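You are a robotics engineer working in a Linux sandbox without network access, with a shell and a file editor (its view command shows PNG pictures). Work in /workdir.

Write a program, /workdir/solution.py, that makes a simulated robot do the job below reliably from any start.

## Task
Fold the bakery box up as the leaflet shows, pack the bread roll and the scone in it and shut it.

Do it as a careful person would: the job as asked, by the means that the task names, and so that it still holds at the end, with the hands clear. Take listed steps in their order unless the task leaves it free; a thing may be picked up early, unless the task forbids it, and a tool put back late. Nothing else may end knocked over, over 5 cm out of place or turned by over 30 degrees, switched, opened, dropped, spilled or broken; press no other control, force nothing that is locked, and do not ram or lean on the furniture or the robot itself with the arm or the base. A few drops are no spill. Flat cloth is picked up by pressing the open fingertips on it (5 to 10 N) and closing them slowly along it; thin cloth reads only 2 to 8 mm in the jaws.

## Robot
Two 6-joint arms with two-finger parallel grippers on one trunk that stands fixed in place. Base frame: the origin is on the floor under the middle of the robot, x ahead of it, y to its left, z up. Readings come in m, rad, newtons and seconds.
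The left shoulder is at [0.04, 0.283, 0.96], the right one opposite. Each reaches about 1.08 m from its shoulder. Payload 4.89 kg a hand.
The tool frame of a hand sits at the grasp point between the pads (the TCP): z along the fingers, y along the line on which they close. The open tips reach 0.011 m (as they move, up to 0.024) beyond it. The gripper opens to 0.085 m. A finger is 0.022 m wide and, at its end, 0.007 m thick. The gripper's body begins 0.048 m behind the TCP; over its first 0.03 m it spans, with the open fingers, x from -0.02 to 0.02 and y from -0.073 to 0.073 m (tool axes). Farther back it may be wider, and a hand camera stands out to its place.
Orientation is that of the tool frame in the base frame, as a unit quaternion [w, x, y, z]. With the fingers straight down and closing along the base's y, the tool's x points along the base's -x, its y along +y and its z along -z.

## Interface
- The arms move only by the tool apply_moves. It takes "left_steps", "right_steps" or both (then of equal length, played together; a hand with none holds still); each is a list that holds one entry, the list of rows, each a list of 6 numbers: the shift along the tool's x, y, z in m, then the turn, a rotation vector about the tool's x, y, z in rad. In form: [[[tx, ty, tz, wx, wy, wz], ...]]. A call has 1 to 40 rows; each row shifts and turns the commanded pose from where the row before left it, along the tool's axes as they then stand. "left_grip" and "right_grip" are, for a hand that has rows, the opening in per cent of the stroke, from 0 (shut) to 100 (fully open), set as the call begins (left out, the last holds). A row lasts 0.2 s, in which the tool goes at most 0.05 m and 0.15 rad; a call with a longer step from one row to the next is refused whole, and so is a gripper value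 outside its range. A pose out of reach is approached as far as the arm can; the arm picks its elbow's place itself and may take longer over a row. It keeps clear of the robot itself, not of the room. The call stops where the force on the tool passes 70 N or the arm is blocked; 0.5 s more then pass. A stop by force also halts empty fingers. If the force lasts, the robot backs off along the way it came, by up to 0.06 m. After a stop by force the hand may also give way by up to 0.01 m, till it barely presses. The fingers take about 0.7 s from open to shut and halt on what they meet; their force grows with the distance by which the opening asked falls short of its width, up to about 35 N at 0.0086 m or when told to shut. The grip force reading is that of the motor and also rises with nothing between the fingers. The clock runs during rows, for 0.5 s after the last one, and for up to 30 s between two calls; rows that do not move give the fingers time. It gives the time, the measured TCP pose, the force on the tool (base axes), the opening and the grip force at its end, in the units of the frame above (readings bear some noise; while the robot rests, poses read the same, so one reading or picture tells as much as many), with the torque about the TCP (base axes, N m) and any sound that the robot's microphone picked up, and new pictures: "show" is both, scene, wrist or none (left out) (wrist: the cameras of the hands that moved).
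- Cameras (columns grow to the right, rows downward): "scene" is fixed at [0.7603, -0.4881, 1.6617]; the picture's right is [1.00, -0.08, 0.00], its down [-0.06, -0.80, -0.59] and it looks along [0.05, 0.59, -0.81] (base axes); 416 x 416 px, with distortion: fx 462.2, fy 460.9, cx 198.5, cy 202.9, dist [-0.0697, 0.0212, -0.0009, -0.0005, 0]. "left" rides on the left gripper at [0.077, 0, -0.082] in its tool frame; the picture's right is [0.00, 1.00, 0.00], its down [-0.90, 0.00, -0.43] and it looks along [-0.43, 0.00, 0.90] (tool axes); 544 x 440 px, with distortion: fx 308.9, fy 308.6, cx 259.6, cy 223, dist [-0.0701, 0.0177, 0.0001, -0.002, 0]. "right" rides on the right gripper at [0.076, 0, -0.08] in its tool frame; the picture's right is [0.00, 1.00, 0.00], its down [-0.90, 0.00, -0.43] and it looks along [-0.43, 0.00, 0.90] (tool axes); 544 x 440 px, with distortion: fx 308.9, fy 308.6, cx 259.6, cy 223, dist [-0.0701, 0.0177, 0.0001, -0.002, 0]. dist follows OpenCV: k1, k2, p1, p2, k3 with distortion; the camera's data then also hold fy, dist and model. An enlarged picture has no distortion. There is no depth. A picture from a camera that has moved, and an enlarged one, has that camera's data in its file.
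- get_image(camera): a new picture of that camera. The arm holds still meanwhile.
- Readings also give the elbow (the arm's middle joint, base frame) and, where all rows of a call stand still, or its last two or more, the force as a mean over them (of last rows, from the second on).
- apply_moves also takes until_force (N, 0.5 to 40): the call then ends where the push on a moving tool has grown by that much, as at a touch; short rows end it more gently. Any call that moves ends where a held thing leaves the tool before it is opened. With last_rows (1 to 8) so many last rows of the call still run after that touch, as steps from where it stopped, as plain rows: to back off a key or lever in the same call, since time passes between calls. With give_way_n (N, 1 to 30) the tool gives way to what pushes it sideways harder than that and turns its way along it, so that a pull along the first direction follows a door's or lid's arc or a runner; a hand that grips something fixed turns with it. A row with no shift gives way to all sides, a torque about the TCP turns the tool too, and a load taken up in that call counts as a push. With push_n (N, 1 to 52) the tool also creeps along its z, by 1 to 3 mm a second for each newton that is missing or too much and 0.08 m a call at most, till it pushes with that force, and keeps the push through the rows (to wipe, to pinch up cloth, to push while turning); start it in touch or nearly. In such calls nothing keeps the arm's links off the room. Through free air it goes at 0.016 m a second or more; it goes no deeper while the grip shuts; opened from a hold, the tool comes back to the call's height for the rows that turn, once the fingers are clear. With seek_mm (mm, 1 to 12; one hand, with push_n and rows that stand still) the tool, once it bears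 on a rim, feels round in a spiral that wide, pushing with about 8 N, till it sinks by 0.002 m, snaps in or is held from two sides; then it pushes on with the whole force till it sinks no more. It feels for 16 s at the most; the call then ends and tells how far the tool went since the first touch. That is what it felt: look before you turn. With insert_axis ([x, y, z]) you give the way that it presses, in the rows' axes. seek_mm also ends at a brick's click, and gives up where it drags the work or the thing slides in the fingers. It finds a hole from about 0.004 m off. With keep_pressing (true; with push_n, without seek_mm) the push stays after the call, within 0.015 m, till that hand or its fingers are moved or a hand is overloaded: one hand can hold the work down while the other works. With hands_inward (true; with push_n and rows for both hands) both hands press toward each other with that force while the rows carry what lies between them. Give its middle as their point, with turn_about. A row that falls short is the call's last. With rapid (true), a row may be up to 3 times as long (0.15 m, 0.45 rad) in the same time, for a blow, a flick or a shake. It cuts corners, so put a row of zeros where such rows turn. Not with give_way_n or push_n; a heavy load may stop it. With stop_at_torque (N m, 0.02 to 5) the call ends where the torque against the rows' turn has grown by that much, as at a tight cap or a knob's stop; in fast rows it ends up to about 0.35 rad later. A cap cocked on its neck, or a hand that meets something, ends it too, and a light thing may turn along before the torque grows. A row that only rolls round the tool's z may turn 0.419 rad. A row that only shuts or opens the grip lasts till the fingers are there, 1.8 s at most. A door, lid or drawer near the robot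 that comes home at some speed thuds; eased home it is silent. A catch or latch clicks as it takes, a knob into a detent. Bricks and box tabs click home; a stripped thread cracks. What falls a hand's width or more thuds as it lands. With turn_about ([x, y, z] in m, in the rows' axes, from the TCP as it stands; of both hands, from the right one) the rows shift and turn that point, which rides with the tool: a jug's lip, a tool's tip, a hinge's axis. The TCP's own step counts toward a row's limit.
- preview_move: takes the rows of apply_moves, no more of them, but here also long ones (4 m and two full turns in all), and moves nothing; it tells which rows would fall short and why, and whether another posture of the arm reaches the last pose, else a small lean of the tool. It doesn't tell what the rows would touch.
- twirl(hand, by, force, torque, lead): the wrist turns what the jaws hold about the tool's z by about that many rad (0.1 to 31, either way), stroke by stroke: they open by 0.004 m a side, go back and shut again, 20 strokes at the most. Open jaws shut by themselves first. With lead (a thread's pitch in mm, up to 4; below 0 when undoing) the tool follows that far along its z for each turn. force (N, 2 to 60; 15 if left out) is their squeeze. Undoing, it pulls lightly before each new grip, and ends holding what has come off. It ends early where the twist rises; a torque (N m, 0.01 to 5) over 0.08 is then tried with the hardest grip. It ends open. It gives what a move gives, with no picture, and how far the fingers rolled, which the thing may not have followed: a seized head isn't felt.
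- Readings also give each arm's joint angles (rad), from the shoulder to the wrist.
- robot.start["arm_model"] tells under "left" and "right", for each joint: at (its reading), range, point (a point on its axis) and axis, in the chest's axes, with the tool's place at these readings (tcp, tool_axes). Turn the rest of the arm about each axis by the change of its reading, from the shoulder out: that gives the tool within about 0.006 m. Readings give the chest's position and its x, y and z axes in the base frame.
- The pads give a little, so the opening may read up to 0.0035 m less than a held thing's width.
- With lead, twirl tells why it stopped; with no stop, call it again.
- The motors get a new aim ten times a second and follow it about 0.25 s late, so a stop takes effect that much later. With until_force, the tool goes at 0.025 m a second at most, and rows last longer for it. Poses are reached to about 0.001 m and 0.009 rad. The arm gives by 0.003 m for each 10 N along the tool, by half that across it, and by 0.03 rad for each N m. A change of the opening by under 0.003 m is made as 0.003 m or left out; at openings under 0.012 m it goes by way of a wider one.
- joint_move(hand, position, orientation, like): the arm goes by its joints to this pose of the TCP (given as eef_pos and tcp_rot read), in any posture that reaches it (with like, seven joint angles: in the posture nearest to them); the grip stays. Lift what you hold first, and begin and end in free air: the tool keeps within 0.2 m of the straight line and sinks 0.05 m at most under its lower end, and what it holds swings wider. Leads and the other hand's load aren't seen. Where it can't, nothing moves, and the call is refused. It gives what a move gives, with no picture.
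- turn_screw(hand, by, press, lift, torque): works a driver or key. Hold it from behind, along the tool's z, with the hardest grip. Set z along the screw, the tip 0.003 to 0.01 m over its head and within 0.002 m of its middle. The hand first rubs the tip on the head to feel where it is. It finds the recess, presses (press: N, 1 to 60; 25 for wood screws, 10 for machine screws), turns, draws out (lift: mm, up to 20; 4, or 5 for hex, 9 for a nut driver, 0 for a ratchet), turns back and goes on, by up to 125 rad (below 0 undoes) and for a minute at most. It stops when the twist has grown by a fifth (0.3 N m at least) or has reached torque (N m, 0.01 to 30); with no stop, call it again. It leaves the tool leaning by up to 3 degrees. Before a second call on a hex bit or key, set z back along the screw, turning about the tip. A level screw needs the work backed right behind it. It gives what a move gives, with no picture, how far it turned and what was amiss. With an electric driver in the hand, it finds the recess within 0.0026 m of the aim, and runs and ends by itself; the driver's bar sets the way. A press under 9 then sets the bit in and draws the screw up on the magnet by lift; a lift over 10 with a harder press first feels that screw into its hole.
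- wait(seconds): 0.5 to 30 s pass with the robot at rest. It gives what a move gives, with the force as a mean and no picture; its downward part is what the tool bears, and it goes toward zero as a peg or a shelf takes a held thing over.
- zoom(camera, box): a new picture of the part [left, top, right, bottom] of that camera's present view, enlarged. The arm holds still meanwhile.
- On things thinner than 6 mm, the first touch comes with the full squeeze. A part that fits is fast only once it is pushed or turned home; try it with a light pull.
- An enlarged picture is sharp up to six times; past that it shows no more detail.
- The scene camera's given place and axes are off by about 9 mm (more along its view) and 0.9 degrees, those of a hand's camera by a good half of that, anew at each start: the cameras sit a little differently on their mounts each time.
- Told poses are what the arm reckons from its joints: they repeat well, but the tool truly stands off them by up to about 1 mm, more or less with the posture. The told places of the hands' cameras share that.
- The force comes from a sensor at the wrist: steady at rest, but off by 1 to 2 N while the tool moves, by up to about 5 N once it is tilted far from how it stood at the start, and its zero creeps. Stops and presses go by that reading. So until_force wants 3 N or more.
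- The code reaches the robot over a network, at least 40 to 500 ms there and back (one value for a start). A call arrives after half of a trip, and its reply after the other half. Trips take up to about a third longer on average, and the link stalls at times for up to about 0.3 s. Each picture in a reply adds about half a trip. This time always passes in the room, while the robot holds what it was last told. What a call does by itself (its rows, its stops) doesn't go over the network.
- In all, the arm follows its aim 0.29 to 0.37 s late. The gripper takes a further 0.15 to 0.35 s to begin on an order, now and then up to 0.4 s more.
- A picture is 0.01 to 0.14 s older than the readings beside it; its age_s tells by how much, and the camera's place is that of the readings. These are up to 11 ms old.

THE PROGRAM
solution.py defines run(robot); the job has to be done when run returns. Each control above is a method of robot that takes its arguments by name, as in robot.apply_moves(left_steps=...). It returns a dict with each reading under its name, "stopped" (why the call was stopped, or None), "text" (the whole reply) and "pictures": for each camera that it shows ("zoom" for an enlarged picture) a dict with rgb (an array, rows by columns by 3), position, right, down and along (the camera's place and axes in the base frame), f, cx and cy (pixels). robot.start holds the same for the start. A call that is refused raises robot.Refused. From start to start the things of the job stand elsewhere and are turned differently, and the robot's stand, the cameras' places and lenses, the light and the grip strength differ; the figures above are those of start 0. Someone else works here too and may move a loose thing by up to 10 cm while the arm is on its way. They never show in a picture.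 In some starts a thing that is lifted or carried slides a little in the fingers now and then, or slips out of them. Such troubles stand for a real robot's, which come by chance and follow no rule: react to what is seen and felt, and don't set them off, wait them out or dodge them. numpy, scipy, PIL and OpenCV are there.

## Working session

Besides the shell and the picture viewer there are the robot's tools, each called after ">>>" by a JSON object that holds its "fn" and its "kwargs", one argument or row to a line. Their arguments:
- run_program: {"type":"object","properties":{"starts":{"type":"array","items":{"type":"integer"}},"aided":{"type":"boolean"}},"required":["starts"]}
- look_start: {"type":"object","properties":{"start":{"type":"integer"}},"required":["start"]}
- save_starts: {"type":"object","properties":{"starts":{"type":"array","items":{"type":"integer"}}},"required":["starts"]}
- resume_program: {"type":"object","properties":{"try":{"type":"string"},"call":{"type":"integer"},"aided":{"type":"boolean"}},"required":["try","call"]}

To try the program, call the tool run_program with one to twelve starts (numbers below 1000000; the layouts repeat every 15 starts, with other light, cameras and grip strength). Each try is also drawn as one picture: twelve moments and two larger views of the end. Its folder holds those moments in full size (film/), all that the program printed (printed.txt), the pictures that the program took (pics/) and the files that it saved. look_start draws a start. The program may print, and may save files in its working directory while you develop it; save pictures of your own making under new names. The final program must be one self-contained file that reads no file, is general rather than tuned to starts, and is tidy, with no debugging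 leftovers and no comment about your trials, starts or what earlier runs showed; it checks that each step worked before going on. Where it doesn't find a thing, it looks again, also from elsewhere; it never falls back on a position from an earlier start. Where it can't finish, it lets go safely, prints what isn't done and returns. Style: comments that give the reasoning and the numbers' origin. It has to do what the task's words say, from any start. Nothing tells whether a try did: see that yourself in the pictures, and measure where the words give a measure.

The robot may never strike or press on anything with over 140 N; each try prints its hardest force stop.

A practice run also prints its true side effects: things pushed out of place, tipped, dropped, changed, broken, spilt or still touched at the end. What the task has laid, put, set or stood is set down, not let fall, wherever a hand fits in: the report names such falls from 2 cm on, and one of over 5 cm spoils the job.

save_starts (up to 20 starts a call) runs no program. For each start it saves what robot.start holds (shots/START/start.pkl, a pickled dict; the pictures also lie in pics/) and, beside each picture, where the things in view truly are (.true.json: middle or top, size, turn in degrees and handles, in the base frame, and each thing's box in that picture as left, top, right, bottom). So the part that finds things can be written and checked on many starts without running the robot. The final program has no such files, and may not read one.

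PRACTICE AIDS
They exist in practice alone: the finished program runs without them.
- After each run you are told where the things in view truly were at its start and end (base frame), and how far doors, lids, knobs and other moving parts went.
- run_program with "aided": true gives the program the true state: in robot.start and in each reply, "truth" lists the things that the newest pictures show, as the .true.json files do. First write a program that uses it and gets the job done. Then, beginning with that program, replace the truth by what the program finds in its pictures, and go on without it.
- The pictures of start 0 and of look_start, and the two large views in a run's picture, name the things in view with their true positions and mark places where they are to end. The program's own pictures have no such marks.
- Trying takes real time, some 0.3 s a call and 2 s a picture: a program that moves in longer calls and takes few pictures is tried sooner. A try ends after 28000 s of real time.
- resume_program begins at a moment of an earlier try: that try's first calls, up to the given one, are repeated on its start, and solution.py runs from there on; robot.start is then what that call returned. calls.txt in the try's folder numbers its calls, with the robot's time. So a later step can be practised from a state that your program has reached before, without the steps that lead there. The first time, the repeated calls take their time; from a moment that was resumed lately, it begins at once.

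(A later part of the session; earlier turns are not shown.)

```bash
cd /workdir; cat dev/hooks.py dev/over.py dev/cfg.py; cat dev/mock2.py; cat dev/tv.py; cat tools/tr.py; cat dev/chk.py
```

```text
# ================================================================ DEV HOOKS
import pickle, traceback, sys, time, glob
exec(open('/workdir/dev/cfg.py').read())
EDGES={0:(45,458),4:(45,498),5:(0,500),7:(0,600),8:(0,600),9:(0,650),**{k:(0,550) for k in (1,2,3,6,13)},**{k:(0,400) for k in (10,11,12,14)}}
TN={'front wall':'front','back wall':'back','lid':'lid','tuck flap':'flap'}
for _s,_n in NAME.items():
    for _k,_t in (('front ear','front ear'),('back ear','back ear'),('outer','outer wall'),('top','wall top'),('inner','inner wall'),('wing','lid wing')): TN[_n+' '+_t]=(_k,_s)
def short(k): return {'front':'F','back':'B'}.get(k,k) if isinstance(k,str) else 'lr'[k[1]>0]+{'front ear':'fe','back ear':'be','outer':'o','top':'t','inner':'i','wing':'w'}[k[0]]
def fm(v,n=0): return ' '.join('%.*f'%(n,x) for x in v)
def fa(a,brief=True): return ' '.join('%s%.0f'%(short(k),v) for k,v in sorted(a.items(),key=lambda kv:short(kv[0])) if abs(v)>1.6 and not (brief and k[0] in('front ear','back ear','outer','top','inner') and abs(v-90)<2.5))
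def fp(T): return '(%.1f %.1f %.1f y%.1f)'%(*T[:3,3],yaw_of(T))
class Spy:
    def __init__(s,robot):
        s.r=robot; s.start=dict(robot.start); s.truth={}; s.n=0; s.out=open('trace.txt','w'); s.job=None; s.t=robot.start['time_s']; s.take(robot.start); s.shots=[]; s.prev={}; s.cpu=time.process_time()
    def take(s,rep):
        t=rep.get('truth'); s.fresh=set()
        for th in (t['things'] if isinstance(t,dict) else t or []): s.truth[th['name']]=th; s.fresh.add(th['name'])
    def box(s):
        b=s.truth.get('bakery box'); return b and flat_pose(b['centre'][0]*1000,b['centre'][1]*1000,740,b['yaw'])
    def angles(s): return {TN[k[11:]]:v['now'] for k,v in s.truth.items() if k[11:] in TN and 'now' in v}
    def pastries(s): return {k:np.array(s.truth[k]['centre'])*1000 for k in ('bread roll','scone') if k in s.truth}
    def log(s,*a): print(*a,file=s.out,flush=True)
    def __getattr__(s,name):
        def call(**k):
            cpu=time.process_time()-s.cpu
            rep=getattr(s.r,name)(**k); s.n+=1; s.take(rep); s.t=rep.get('time_s',s.t); J=s.job; H=J.hands
            f=sys._getframe(1); st=[]
            while f:
                if isinstance(f.f_locals.get('self'),Job) and f.f_code.co_name not in('<lambda>',) and f.f_lineno<HOOK_LINE: st.append('%s:%d'%(f.f_code.co_name,f.f_lineno-JOB_LINE))
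                f=f.f_back
            o='%d %.0f %s %s'%(s.n,s.t,{'apply_moves':'','get_image':'PIC'}.get(name,name),'>'.join(st[::-1][-3:]))
            if 'left_eef_pos' in rep:
                H.reading=rep
                for h in NAME:
                    F=H.force(h)
                    if NAME[h]+'_steps' in k or np.linalg.norm(F)>3: o+=' %s[%s] F[%s] w%.1f/%.1f'%('LR'[h>0],fm(carry(H.at(h),tip_length(H.opening(h))*Z)),fm(F,1),H.opening(h),H.squeeze(h))
            if s.box() is not None:
                cur={'a':fa({k:v for k,v in s.angles().items()})+''.join(' ~'+short(TN[k[11:]]) for k in s.truth if k[11:] in TN and k not in s.fresh and 'bakery box' in s.fresh and abs(s.truth[k]['now'])>1.6),'b':fp(inv(H.frame)@s.box())+('' if not s.truth['bakery box']['tilt'] else 't%s'%s.truth['bakery box']['tilt']),'p':' '.join(fm(v) +';' for v in s.pastries().values())}
                o+=' | '+' '.join(v for kk,v in cur.items() if s.prev.get(kk)!=v or kk=='a'); s.prev=cur
                if 'bakery box' not in s.fresh: o+=' (old)'
            if rep.get('heard'): o+=' !!'+str(rep['heard'])
            if rep.get('stopped'): o+=' STOP '+rep['stopped']
            if cpu>2: o+=' cpu%.0f'%cpu
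            s.log(o); s.cpu=time.process_time()
            return rep
        return call
class DevJob(Job):
    def picture(s,hand):
        S=s.hands.robot; v=super().picture(hand); f=sys._getframe(1); st=[]
        while f:
            if isinstance(f.f_locals.get('self'),Job): st.append(f.f_code.co_name)
            f=f.f_back
        S.shots.append(dict(n=S.n,hand=hand,step=s.step,stack=st,opening=s.hands.opening(hand),mount=s.mounts[hand].copy(),box=s.box.copy(),angles=dict(s.angles),edge=s.edge,tool=s.hands.measured(hand),
            true_box=S.box(),true_angles=S.angles(),pastries=S.pastries(),fresh=set(S.fresh),truth=dict(S.truth)))
        pickle.dump(S.shots,open('shots.pkl','wb'))
        return v
    def state(s):
        return dict({k:v for k,v in s.__dict__.items() if k!='hands'},H={k:v for k,v in s.hands.__dict__.items() if k not in('robot','reading','arm')},arms={h:a.__dict__ for h,a in s.hands.arm.items()},truth=s.hands.robot.truth,n=s.hands.robot.n)
exec(open('/workdir/dev/over.py').read())
def run(robot):
    S=Spy(robot); first=0
    if 'arm_model' not in S.start: S.start={**pickle.load(open('/workdir/shots/14/start.pkl','rb')),**S.start}
    J=DevJob(S); S.job=J
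    if robot.start['time_s']>0.5:
        for f in sorted(glob.glob('/workdir/runs/*/states.pkl'))[::-1]:
            hit=[st for st in pickle.load(open(f,'rb')) if abs(st['t']-robot.start['time_s'])<0.35 and np.abs(np.subtract(st['pos'],robot.start['right_eef_pos']+robot.start['left_eef_pos'])).max()<0.001]
            if hit: break
        st=dict(hit[-1]['state']); J.hands.__dict__.update(st.pop('H')); [J.hands.arm[h].__dict__.update(d) for h,d in st.pop('arms').items()]; S.truth={**st.pop('truth'),**S.truth}; S.n=st.pop('n'); J.__dict__.update(st); first=hit[-1]['next']; print('resumed',f,first)
    states=[]
    try:
        for i,(what,step) in enumerate(J.plan()):
            if i<first: continue
            if i>LAST: break
            J.step=i; S.log('=====',i,what); step()
            r=J.hands.reading; states.append(dict(t=S.t,pos=list(r['right_eef_pos'])+list(r['left_eef_pos']),next=i+1,state=pickle.loads(pickle.dumps(J.state())))); pickle.dump(states,open('states.pkl','wb'))
            S.log('== done',i,'call',S.n,'box',fp(J.box),fa(J.angles))
        print('ALL DONE t=%.0f'%S.t,fa(S.angles()))
    except Trouble as e:
        print('TROUBLE in step',i,what,':',e,'t=%.0f call %d'%(S.t,S.n),fa(S.angles())); S.log(traceback.format_exc())
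    except Exception as e:
        print('BUG in step',i,repr(e)[:200]); S.log(traceback.format_exc())
# truth overrides for the parts of vision that aren't written yet
class DevJob(DevJob):
    def true_edge(s):
        c=s.hands.robot.box()[:3,3] if not hasattr(s,'E') else None
        if c is not None:
            best=min(range(15),key=lambda k:np.linalg.norm(LAY[k]-c[:2])); a,d=EDGES[best]; s.E=flat_pose(0,0,740,a-90)@pose(d*Y)
        return s.E
    def report(s,what):
        S=s.hands.robot; e=inv(s.true_edge())@s.edge if s.edge is not None else np.eye(4)
        e=e@pose(carry(inv(s.edge),s.box[:3,3])[0]*X) if s.edge is not None else e
        S.log('  #',what,'box err',fp(inv(S.box())@s.box),'edge err %.1f z%.1f y%.2f'%(e[1,3],e[2,3],yaw_of(e)))
    def survey(s):
        S=s.hands.robot; s.true_edge(); super().survey(); s.report('survey'); S.log('  # pastries',np.round(s.pastries),'walls',s.walls)
        P=list(S.pastries().values())
        if any(min(np.linalg.norm((p-q)[:2]) for p in s.pastries)>25 for q in P): S.log('  # PASTRIES WRONG'); s.pastries=P
    def calibrate(s):
        super().calibrate(); s.report('calibrate'); s.hands.robot.log('  # mounts',[(m[:3,3].round(1),(turn_between(np.eye(4),m)/DEG).round(2)) for m in s.mounts.values()])
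    def locate(s,view):
        S=s.hands.robot; z=s.box[2,3]; n=super().locate(view); s.report('locate n=%d'%n)
        if s.angles or gap(s.box,S.box())[0]>25: s.hands.frame=shift(S.box(),z=z-740)
        return n
    def check(s,what,hand=RIGHT):
        super().check(what,hand)
        if s.angles and what in EXTRA: s.look_at_box(hand,320,hand*50,(30,20))
    def sight_pastry(s,hand,place):
        S=s.hands.robot
        try: p=super().sight_pastry(hand,place)
        except ValueError: p=place; S.log('  # no pastry seen')
        q=min(S.pastries().values(),key=lambda q:np.linalg.norm(q-place)); S.log('  # pastry err',(p-q).round(1)); return q
EXTRA=('straight','side','wing','shut')
import json
LAY={}
for k in range(15):
    for f in glob.glob(f'/workdir/shots/{k}/pics/*.true.json'):
        for t in json.load(open(f))['things']:
            if t['name']=='bakery box': LAY[k]=np.array(t['centre'][:2])*1000
LAST=99
"""offline kinematic robot running the real steps with true poses; reports reach and clearances"""
import sys,pickle,glob,json,inspect
sys.path.insert(0,'/workdir/dev'); import chk
exec(compile(''.join(open(f).read() for f in sorted(glob.glob('/workdir/src/[a-e]_*.py'))),'ALL','exec'))
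EDGES={0:(45,458),4:(45,498),5:(0,500),7:(0,600),8:(0,600),9:(0,650),**{k:(0,550) for k in (1,2,3,6,13)},**{k:(0,400) for k in (10,11,12,14)}}
def things(s):
    th={}
    for f in glob.glob(f'/workdir/shots/{s}/pics/*.true.json'):
        for t in json.load(open(f))['things']: th[t['name']]=t
    return th
OLD={'front':'F','back':'B','lid':'lid','flap':'tuck'}; OK={'front ear':'fe','back ear':'be','outer':'ow','top':'wt','inner':'iw','wing':'lw'}
def old(a): return {OLD[k] if k in OLD else 'lr'[k[1]>0]+OK[k[0]]:v for k,v in a.items()}
class Fake:
    def __init__(s,n,card):
        s.start=pickle.load(open(f'/workdir/shots/{n}/start.pkl','rb')); s.r=dict(s.start); s.log={}; s.t=0; s.card=card; s.calls=0
    def wait(s,seconds): s.t+=seconds; return s.r
    def apply_moves(s,**k):
        H=s.job.hands; s.calls+=1
        fr=[f for f in inspect.stack() if f.filename=='ALL' and isinstance(f.frame.f_locals.get('self'),Job)]
        tag=' '.join('%s'%f.function+(':%s'%f.code_context if 0 else '') for f in fr[::-1][1:4])+' '+(SRC[fr[0].lineno-1].strip()[:0]); L=s.log.setdefault(tag,{}); stop=None
        def low(key,v,note=''):
            if v<L.get(key,(1e9,))[0]: L[key]=(v,note+'@'+'.'.join(str(f.lineno-OFF) for f in fr[::-1][:3]))
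        n=max(len(k.get(NAME[h]+'_steps',[[]])[0]) for h in NAME); s.t+=0.2*n+0.7
        for h in NAME:
            if NAME[h]+'_grip' in k: s.r[NAME[h]+'_gripper_width']=k[NAME[h]+'_grip']*0.00085; s.r[NAME[h]+'_finger_force']=1. if k[NAME[h]+'_grip']*0.85<52 else 0
        for i in range(n):
            mv=[h for h in NAME if NAME[h]+'_steps' in k and np.abs(k[NAME[h]+'_steps'][0][i]).max()>1e-9]
            for h in mv:
                w=np.array(k[NAME[h]+'_steps'][0][i]); assert np.linalg.norm(w[:3])<=0.05 and np.linalg.norm(w[3:])<=0.15,(tag,w)
                s.T[h]=s.T[h]@pose(w[:3]*1000,cv2.Rodrigues(w[3:])[0])
            if 'until_force' in k and s.T[mv[0]][2,3]-tip_length(H.opening(mv[0]))<(751 if 'pack' in tag else 741.5): stop='as much as was asked'
            for h in mv:
                q,e=chk.ARM[NAME[h]].ik(s.T[h],s.q[h]); s.q[h]=q if e<1 else s.q[h]; c='LR'[h>0]
                low(c+'err',1-e); low(c+'q3lo',q[2]/D_-22); low(c+'q3hi',159-q[2]/D_); low(c+'q6',170-abs(q[5])/D_); low(c+'s5',abs(np.sin(q[4]))*100-35)
                if i%3==0 or i==n-1:
                    sp=[chk.spheres(NAME[g],s.T[g],H.opening(g),s.q[g]) for g in (h,-h)]; _,P,r,_=sp[0]
                    low(c+'body',chk.keepout(NAME[h],s.T[h],q)[0]+10)
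                    low(c+'wall',s.wall[1]-(P@s.wall[0]+r).max()-25)
                    d=np.linalg.norm(P[:,None]-sp[1][1][None],axis=2)-r[:,None]-sp[1][2][None]; a,b=np.unravel_index(d.argmin(),d.shape); low('arms',d.min()-20,sp[0][0][a]+'/'+sp[1][0][b])
                if s.card and 'survey' not in [f.function for f in fr]:
                    for d,p,g in chk.clear(inv(H.frame)@s.T[h],H.opening(h),old(s.job.angles),-carry(inv(s.job.edge),H.frame[:3,3])[1],None,6): low(c+'>'+p,d-6,g)
            if stop: break
        for h in NAME:
            x,y,z,w=Rotation.from_matrix(s.T[h][:3,:3]).as_quat(); s.r[NAME[h]+'_eef_pos']=list(s.T[h][:3,3]/1000); s.r[NAME[h]+'_tcp_rot']=[w,x,y,z]; s.r[NAME[h]+'_joint angles']=list(np.insert(s.q[h],2,0))
        s.r['stopped']=stop; return dict(s.r)
D_=DEG; SRC=''.join(open(f).read() for f in sorted(glob.glob('/workdir/src/[a-e]_*.py'))).split('\n')
OFF=len(SRC)-len(open('/workdir/src/e_job.py').read().split('\n'))
class MJ(Job):
    def picture(s,h):
        class V: camera=s.hands.measured(h)@CAMERA; hand=h
        return V
    def locate(s,*a,**k): return 200
def go(n,card=False):
    global search_card,fit,find_edge,table_ends,find_pastries
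    R=Fake(n,card); J=MJ(R); R.job=J; R.T={h:J.hands.measured(h) for h in NAME}; R.q={h:J.hands.arm[h].solve(R.T[h])[0] for h in NAME}
    th={**things(n),**things(n+15)}; b=th['bakery box']; B=flat_pose(b['centre'][0]*1000,b['centre'][1]*1000,740,b['yaw']); a,d=EDGES[n%15]
    E=flat_pose(0,0,740,a-90)@pose(d*Y); ends=(-600,600) if a==0 else (-160,1040); R.wall=(E[:3,0],E[:3,0]@carry(E,ends[1]*X))
    P=[np.array(th[k]['centre'])*1000 for k in ('bread roll','scone')]
    search_card=lambda *a:(1,B); fit=lambda v,m,sc,*a:(m(0*sc),200); find_edge=lambda v,c:E@pose(carry(inv(E),c)[0]*X)
    table_ends=lambda v,e:np.array(ends)-carry(inv(E),e[:3,3])[0]; find_pastries=lambda v,c,r:[(1,p) for p in P if np.linalg.norm(p-c)<r]
    o=''
    try:
        for st,fn in J.plan():
            fn()
            if fn in(J.set_up,J.move_in): o+=' %s %.0f %d'%(J.box[:2,3].round(),yaw_of(J.box),J.lead)
    except Trouble as e: o+=' TROUBLE %s in %s'%(e,st)
    print('==',n,o,'t %.0f calls %d'%(R.t,R.calls))
    for tag,L in R.log.items():
        bad=['%s %.0f%s'%(k,v[0]+6*('>' in k),':'+v[1] if v[1] else '') for k,v in L.items() if v[0]<0]
        if bad: print('   ',tag,' '.join(bad))
if __name__=='__main__':
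    for a in sys.argv[1:]: go(int(a.rstrip('c')),a.endswith('c'))
import sys,glob,json,time,pickle
exec(''.join(open('/workdir/src/'+f).read() for f in ('a_geometry.py','b_robot.py','c_vision.py')))
np.set_printoptions(precision=2,suppress=True,linewidth=200)
def load(f,opening=85):
    c=json.load(open(f.replace('.png','.json'))); c['rgb']=cv2.imread(f)[:,:,::-1].copy(); v=View(c,opening,np.eye(4)); v.rgb=c['rgb']; return v
def truth(s):
    for f in glob.glob(f'/workdir/shots/{s%15}/pics/*.true.json'):
        for t in json.load(open(f))['things']:
            if t['name']=='bakery box': return flat_pose(t['centre'][0]*1000,t['centre'][1]*1000,740,t['yaw'])
def overlay(v,box,angles,k=1):
    im=v.rgb[:,:,::-1].copy(); im[v.seen<1]=im[v.seen<1]//2+np.uint8([60,0,0]); im=cv2.resize(im,None,fx=k,fy=k)
    i,p,n,_=contour(v,box,angles)
    for q in p: cv2.circle(im,tuple(np.int32(((q+0.5)*k-0.5)*8)),6,(0,0,255),-1,cv2.LINE_AA,3)
    return im
def mont(ims,cols,out='/workdir/pics/m.png'):
    ims=list(ims)+[0*ims[0]]*(-len(ims)%cols); cv2.imwrite(out,np.vstack([np.hstack(ims[i:i+cols]) for i in range(0,len(ims),cols)]))
def shots(run):
    d=glob.glob('/workdir/runs/'+run.replace('/','_start'))[0]; S=pickle.load(open(d+'/shots.pkl','rb'))
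    F=[f for f in sorted(glob.glob(d+'/pics/*.png'),key=lambda f:int(f.split('/')[-1].split('_')[0])) if '/000_' not in f and ('left' in f or 'right' in f)][-len(S):]
    for s,f in zip(S,F): s['file']=f; s['run']=run; assert NAME[s['hand']] in f
    return S
def view(s):
    f=s['file']; c=json.load(open(f.replace('.png','.json'))); c['rgb']=cv2.imread(f)[:,:,::-1].copy(); v=View(c,s['opening'],s['mount']); v.rgb=c['rgb']; return v

def short(k): return {'front':'F','back':'B'}.get(k,k) if isinstance(k,str) else 'lr'[k[1]>0]+{'front ear':'fe','back ear':'be','outer':'o','top':'t','inner':'i','wing':'w'}[k[0]]
def fp(T): return '(%.1f %.1f y%.1f)'%(*T[:2,3],yaw_of(T))
"""tr.py RUN FROM TO [all]: compact trace"""
import sys,re,glob
d=glob.glob('/workdir/runs/'+sys.argv[1].replace('/','_start'))[0]; a,b=int(sys.argv[2]),int(sys.argv[3]); prev={}; n=0; pf={}
for l in open(d+'/trace.txt'):
    l=l.rstrip(); m=re.match(r'(\d+) (\d+) (\S*) (\S*)(.*)',l)
    if not m:
        if a<=n<=b and (l.startswith('=====') or l.startswith('  #')): print(l[:200])
        continue
    n=int(m[1]); head,_,tail=m[5].partition(' | '); head,_,t2=head.partition(' STOP '); tail,_,stop=tail.partition(' STOP '); stop=stop or t2
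    ang=dict(re.findall(r'(?<![~\w.(])([FB]|lid|flap|[lr](?:fe|be|[otiw]))(-?\d+)',re.sub(r'\(.*?\)','',tail)))
    ch=' '.join(k+ang.get(k,'.') for k in sorted({*ang,*prev}) if ang.get(k)!=prev.get(k)); prev=ang
    box=''.join(re.findall(r'\(-?[\d.]+ .*?\)(?:t\d+)?',tail)); box=re.sub(r'\((\S+) (\S+) \S+ (\S+)\)',r'(\1 \2 \3)',box)
    ps=' '.join(re.findall(r'-?\d+ -?\d+ \d+;',tail)); heard=' '.join(re.findall(r'!!.*',l))[:20]
    hs=''
    for h,p,F,w,f in re.findall(r'([LR])\[(.*?)\] F\[(.*?)\] w([\d.]+)/([\d.]+)',head):
        F=[round(float(x)) for x in F.split()]; p_=[int(x) for x in p.split()]
        same=h in pf and max(abs(x-y) for x,y in zip(pf[h][0],p_))<2 and max(abs(x-y) for x,y in zip(pf[h][1],F))<3 and abs(pf[h][2]-float(w))<1.5
        if not same: hs+=' %s[%s]'%(h,p)+(' F%s'%','.join(map(str,F)) if max(map(abs,F))>1 else '')+(' w%s/%s'%(w,f) if h not in pf or abs(pf[h][2]-float(w))>1.5 else ''); pf[h]=(p_,F,float(w))
    tag='>'.join(m[4].split('>')[-2:]); quiet=re.search(r'park|look',m[4]) and not (ch or box or stop or ps)
    if a<=n<=b and (not quiet or len(sys.argv)>4):
        print(n,m[3],tag+hs,'|',ch,box,ps,heard,('STOP '+('let go' if 'left the tool' in stop else 'touch' if 'as much' in stop else stop[:90])) if stop else '')
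import pickle,sys
sys.path.insert(0,'/workdir/dev')
from geo import *
def gboxes(w):
    e=ext(w); h=w/2; o=np.interp(w,[0,85],[62,76]); B={}
    for s,n in ((-1,'-'),(1,'+')):
        f=lambda x,y0,y1,z0,z1:((-x,min(s*y0,s*y1),z0),(x,max(s*y0,s*y1),z1))
        B['pad'+n]=f(11,h,h+7,e-38,e); B['back'+n]=f(7,h+7,h+13,e-44,e-6); B['knuck'+n]=f(14,h,h+32,e-58,e-44)
        B['mid'+n]=f(20,h*0.5,(h+32+o)/2,-58,e-58); B['coup'+n]=f(20,0,o,-90,-55)
    B['palm']=((-20,-43,-78),(20,43,-50)); B['body']=((-36,-43,-103),(36,43,-78)); B['cyl']=((-37.5,-37.5,-200),(37.5,37.5,-103))
    B['wrist']=((-40,-40,-300),(40,40,-190))
    B['sbox']=((-56,-18,-122),(-33,18,-86)); B['cam']=((63,-22,-118),(97,22,-82)); B['arm']=((30,-15,-125),(70,15,-100))
    return {k:np.array(v,float) for k,v in B.items()}
def _samp(poly):
    p=np.array(poly,np.float32); out=[]
    for a,b in zip(p,np.roll(p,-1,0)):
        n=int(np.linalg.norm(b-a)/2)+1; out+=[a+(b-a)*k/n for k in range(n)]
    for x in np.arange(p[:,0].min(),p[:,0].max(),3):
        for y in np.arange(p[:,1].min(),p[:,1].max(),3):
            if cv2.pointPolygonTest(p,(float(x),float(y)),False)>0: out.append((x,y))
    o=np.array(out); return np.c_[o,0*o[:,0]]
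SAMP={k:_samp(v[3]) for k,v in PANELS.items()}
def sdf(P,b):
    q=np.abs(P-b.mean(0))-(b[1]-b[0])/2
def bpts(b,n=5):
    g=np.stack(np.meshgrid(*[np.linspace(b[0,i],b[1,i],n) for i in range(3)]),-1).reshape(-1,3); return g
def clear(T,w,a,edge=-15,other=None,lim=10,Tb=np.eye(4)):
    F=folded(a); I=np.linalg.inv(T); G=gboxes(w); out=[]
    for k in PANELS:
        P=ap(I@Tb@F[k],SAMP[k]); d={g:sdf(P,b).min()-MID for g,b in G.items()}
        g=min(d,key=d.get)
        if d[g]<lim: out.append((d[g],k,g))
    d={}
    for g,b in G.items():
        P=ap(T,bpts(b)); q=np.c_[edge-P[:,1],P[:,2]]
        d[g]=(np.linalg.norm(np.maximum(q,0),axis=1)+np.minimum(q.max(1),0)).min()
    g=min(d,key=d.get)
    if d[g]<lim: out.append((d[g],'TABLE',g))
    if other is not None:
        d={}
        for g2,b2 in gboxes(other[1]).items():
            P=ap(I@other[0],bpts(b2))
            for g,b in G.items(): d[g+'/'+g2]=sdf(P,b).min()
        g=min(d,key=d.get)
        if d[g]<40: out.append((d[g],'HAND',g))
    return sorted(out)
def say(o): return ' '.join('%s:%s %.0f'%(k,g,d) for d,k,g in o)
class Arm:
    J=[0,1,3,4,5,6]
    def __init__(s,start,h):
        m=start['arm_model'][h]; c=np.array(start['chest position'])
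        s.at=np.array(m['at'])[s.J]; s.rng=np.array(m['range'])[s.J]
        s.pt=(np.array(m['point'])[s.J]+c)*1000; s.ax=np.array([unit(a) for a in np.array(m['axis'])[s.J]])
        s.T0=pose((np.array(m['tcp'])+c)*1000,frame(m['tool_axes'][2],y=m['tool_axes'][1]))
    def links(s,q):
        M=np.eye(4); out=[]
        Rs=Rot.from_rotvec(s.ax*(q-s.at)[:,None]).as_matrix()
        for R,p in zip(Rs,s.pt):
            M=M@pose(p-R@p,R); out.append(M)
        return out
    def fk(s,q): return s.links(q)[-1]@s.T0
    def pts(s,q): return np.array([ap(M,p) for M,p in zip(s.links(q),s.pt)])
    def ik(s,T,q=None,it=80):
        q=(s.at if q is None else q).copy()
        for _ in range(it):
            L=s.links(q); E=L[-1]@s.T0
            e=np.r_[T[:3,3]-E[:3,3],300*Rot.from_matrix(T[:3,:3]@E[:3,:3].T).as_rotvec()]
            if np.linalg.norm(e)<0.1: break
            a=np.array([M[:3,:3]@x for M,x in zip(L,s.ax)]); p=np.array([ap(M,x) for M,x in zip(L,s.pt)])
            Jm=np.r_[np.cross(a,E[:3,3]-p).T,300*a.T]
            d=Jm.T@np.linalg.solve(Jm@Jm.T+100*np.eye(6),e)
            q=q+d*min(1,0.3/np.abs(d).max()); q[:5]=np.clip(q[:5],s.rng[:5,0],s.rng[:5,1])
        return q,np.linalg.norm(e)
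ST=pickle.load(open('/workdir/shots/14/start.pkl','rb'))
ARM={h:Arm(ST,h) for h in ('left','right')}
SITES={'near':pose([427,30,740],rot([0,0,1],-90)),'mid':pose([560,20,740],rot([0,0,1],-90)),'far':pose([670,0,740],rot([0,0,1],-90)),
       'diag':pose([620,15,740],rot([0,0,1],-45))}
def reach(h,Ts,sites=SITES):
    """joint ranges used along a path, per site"""
    for n,B in sites.items():
        q=None; Q=[]; E=0; Z=[]; K=[]
        for T in Ts:
            q,e=ARM[h].ik(B@T,q)
            if not Q: q[5]=(q[5]+np.pi)%(2*np.pi)-np.pi
            Q.append(q); E=max(E,e); Z.append(ARM[h].pts(q)[3:,2].min()-740); K.append(keepout(h,B@T,q))
        Q=np.array(Q)/D
        bad=E>1 or np.abs(Q[:,5]).max()>170 or np.abs(np.sin(Q[:,4]*D)).min()<0.35 or Q[:,2].max()>158 or Q[:,2].min()<20 or min(K)[0]<15
        print('   %-4s %s err%.0f'%(n,'BAD' if bad else 'ok ',E),' '.join('q%d %.0f..%.0f'%(i+1,Q[:,i].min(),Q[:,i].max()) for i in range(6)),'wristz %.0f body %.0f out %.0f'%(min(Z),min(K)[0],max(k[1] for k in K)))
def draw(items,a,out,Tb=np.eye(4),views=((0,0),(90,0),(0,90),(35,25)),sc=1.1):
    """orthographic wire views; items = [(T,w)]"""
    ims=[]; F=folded(a)
    for az,el in views:
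        V=rot([1,0,0],el-90)@rot([0,0,1],-az); im=np.full((440,520,3),255,np.uint8)
        pr=lambda P:np.int32(((P-[0,30,70])@V.T)[:,:2]*[sc,-sc]+[260,220])
        for k,v in PANELS.items(): cv2.polylines(im,[pr(ap(Tb@F[k],np.c_[v[3],np.zeros(len(v[3]))]))],True,(0,120,200),1,cv2.LINE_AA)
        for i,(T,w) in enumerate(items):
            for b in gboxes(w).values():
                cv2.polylines(im,[cv2.convexHull(pr(ap(T,bpts(b,2))))],True,[(200,0,0),(0,150,0),(0,0,200),(0,0,0)][i%4],1,cv2.LINE_AA)
        ims.append(im)
    cv2.imwrite(out,np.vstack([np.hstack(ims[i:i+2]) for i in range(0,len(ims),2)]))
def solve(h,T):
    q,e=ARM[h].ik(T); q[5]=(q[5]+np.pi)%(2*np.pi)-np.pi; return q,e
def spheres(h,T,w,q=None):
    q,e=ARM[h].ik(T,q); P=ARM[h].pts(q); W=ap(T,[0,0,-242]); out=[]
    def seg(n,a,b,r):
        k=int(np.linalg.norm(b-a)/15)+2
        out.extend((n,a+(b-a)*t,r) for t in np.linspace(0,1,k))
    seg('fore',P[2],P[3],38); seg('w1',P[3]+(P[3]-P[4])*0.16,P[4],40); seg('w2',P[4]+(P[4]-W)*0.1,W+(W-P[4])*0.1,40); seg('w3',ap(T,[0,0,-262]),ap(T,[0,0,-125]),40)
    for g,b in gboxes(w).items():
        if g not in ('cyl','wrist'): out.extend((g,p,0) for p in ap(T,bpts(b,4)))
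    return [o[0] for o in out],np.array([o[1] for o in out]),np.array([o[2] for o in out]),q
def arms(TL,wl,TR,wr,sites=SITES):
    s=''
    for n,B in sites.items():
        a,Pa,ra,_=spheres('left',B@TL,wl); b,Pb,rb,_=spheres('right',B@TR,wr)
        d=np.linalg.norm(Pa[:,None]-Pb[None],axis=2)-ra[:,None]-rb[None]; i,j=np.unravel_index(d.argmin(),d.shape)
        s+=' %s %.0f %s/%s'%(n,d.min(),a[i],b[j])
    return s

def keepout(h,T,q,w=0):
    n,P,r,_=spheres(h,T,w,q); r=np.where(r>0,r+35,0); d=np.c_[P[:,0]-160,P[:,2]-780]
    out=(P[:,1]*(1 if h=='left' else -1)+np.maximum(r-35,0))[P[:,0]>200].max()
    return (np.linalg.norm(np.maximum(d,0),axis=1)+np.minimum(d.max(1),0)-r).min(),out
```

```bash
cd /workdir; cat /tmp/t5.py; cat /tmp/t1.py; ls runs | tail -5; ls runs/*037* | head -30
```

```text
import sys; sys.argv=['x']; exec(open('/workdir/dev/mock2.py').read())
st=pickle.load(open('/workdir/shots/14/start.pkl','rb')); A={h:Arm(st,h) for h in NAME}
SITES={'14':(flat_pose(425,13,740,-90),[(-Y,585)]),'9':(flat_pose(675,25,740,-90),[(-Y,585)]),'0':(flat_pose(670,13,740,-45),[]),'4':(flat_pose(667,72,740,-45),[])}
for L,cam in (((0.72,0.1,0.68),-Y),((0.55,0,0.83),X),((0.55,-0.1,0.83),X),((0.55,-0.2,0.81),X),((0.6,-0.2,0.77),X),((0.5,-0.15,0.85),X),((0.55,-0.15,0.82),(1,-.5,0))):
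    PUSHES['back ear'][0]=(0,(112,64),L,cam); o=''
    e=lambda h:push(h,'back ear',0,UPRIGHT,clear=14)
    for n,(B,W) in SITES.items():
        o+=' %s:%s'%(n,'/'.join('%.1f'%max(A[h].strain(B@T,W) for T in (e(h),shift(e(h),h*20),shift(e(h),h*20,0,60))) for h in NAME))
    c=''
    for b in (66,74,83,90):
        T=push(1,'back ear',0,{'back':74 if b==66 else b},clear=14); P=[shift(T,x,0,z) for x,z in ((20,100),(20,60),(20,30),(20,0),(10,0),(0,0))]
        m=min((x for Q in P for x in chk.clear(Q,0,old({'back':b,'lid':-16,('back ear',1):-7}),-25,None,30) if x[1]!='TABLE'),key=lambda x:x[0]); c+=' B%d %s'%(b,chk.say([m]))
    print(L,cam,o,'|',c)
PUSHES['back ear'][0]=(0,(110,64),(0.72,0.1,0.68),-Y)
for d in (458,498):
  for al in range(150,520,40):
    B=flat_pose(0,0,740,-45)@pose((al,d+25,0)); print(d,B[:2,3].round(),' '.join('LR'[h>0]+'%.1f'%A[h].strain(B@T) for h,T in body_reach(LEFT)+[(1,shift(e(1),20,0,60))]))
exec(open('/workdir/dev/tv.py').read())
EDGES={0:(45,458),4:(45,498),5:(0,500),7:(0,600),8:(0,600),9:(0,650),**{k:(0,550) for k in (1,2,3,6,13)},**{k:(0,400) for k in (10,11,12,14)}}
ims=[]
for s in range(8):
    B=truth(s); a,d=EDGES[s]; E=flat_pose(0,0,740,a-90)@pose(d*Y)
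    vs=[load(f'/workdir/runs/035_start{s}/pics/{n}.png') for n in('003_left','004_right')]
    for v in vs:
        t=time.time(); e=find_edge(v,B[:3,3])
        print(s,None if e is None else (carry(inv(E),e[:3,3]).round(1),round(yaw_of(inv(E)@e),2)),'cam depth %.0f'%carry(inv(E),v.camera[:3,3])[1],'%.2fs'%(time.time()-t),[(round(float(sc),2),p.round()) for sc,p in find_pastries(v,np.array([800,-250,770.]),330)])
    print('   ends',table_ends(vs,E))
    if s in(0,5,7): ims+=[overlay(v,B,{}) for v in vs]
mont(ims,2)
036_start9
037_start0
037_start14
037_start5
037_start9
runs/037_start0:
calls.txt
film
film.png
pics
printed.txt
shots.pkl
solution.py
states.pkl
trace.txt

runs/037_start14:
calls.txt
film
film.png
pics
printed.txt
shots.pkl
solution.py
states.pkl
trace.txt

runs/037_start5:
calls.txt
film
film.png
pics
printed.txt
shots.pkl
solution.py
```

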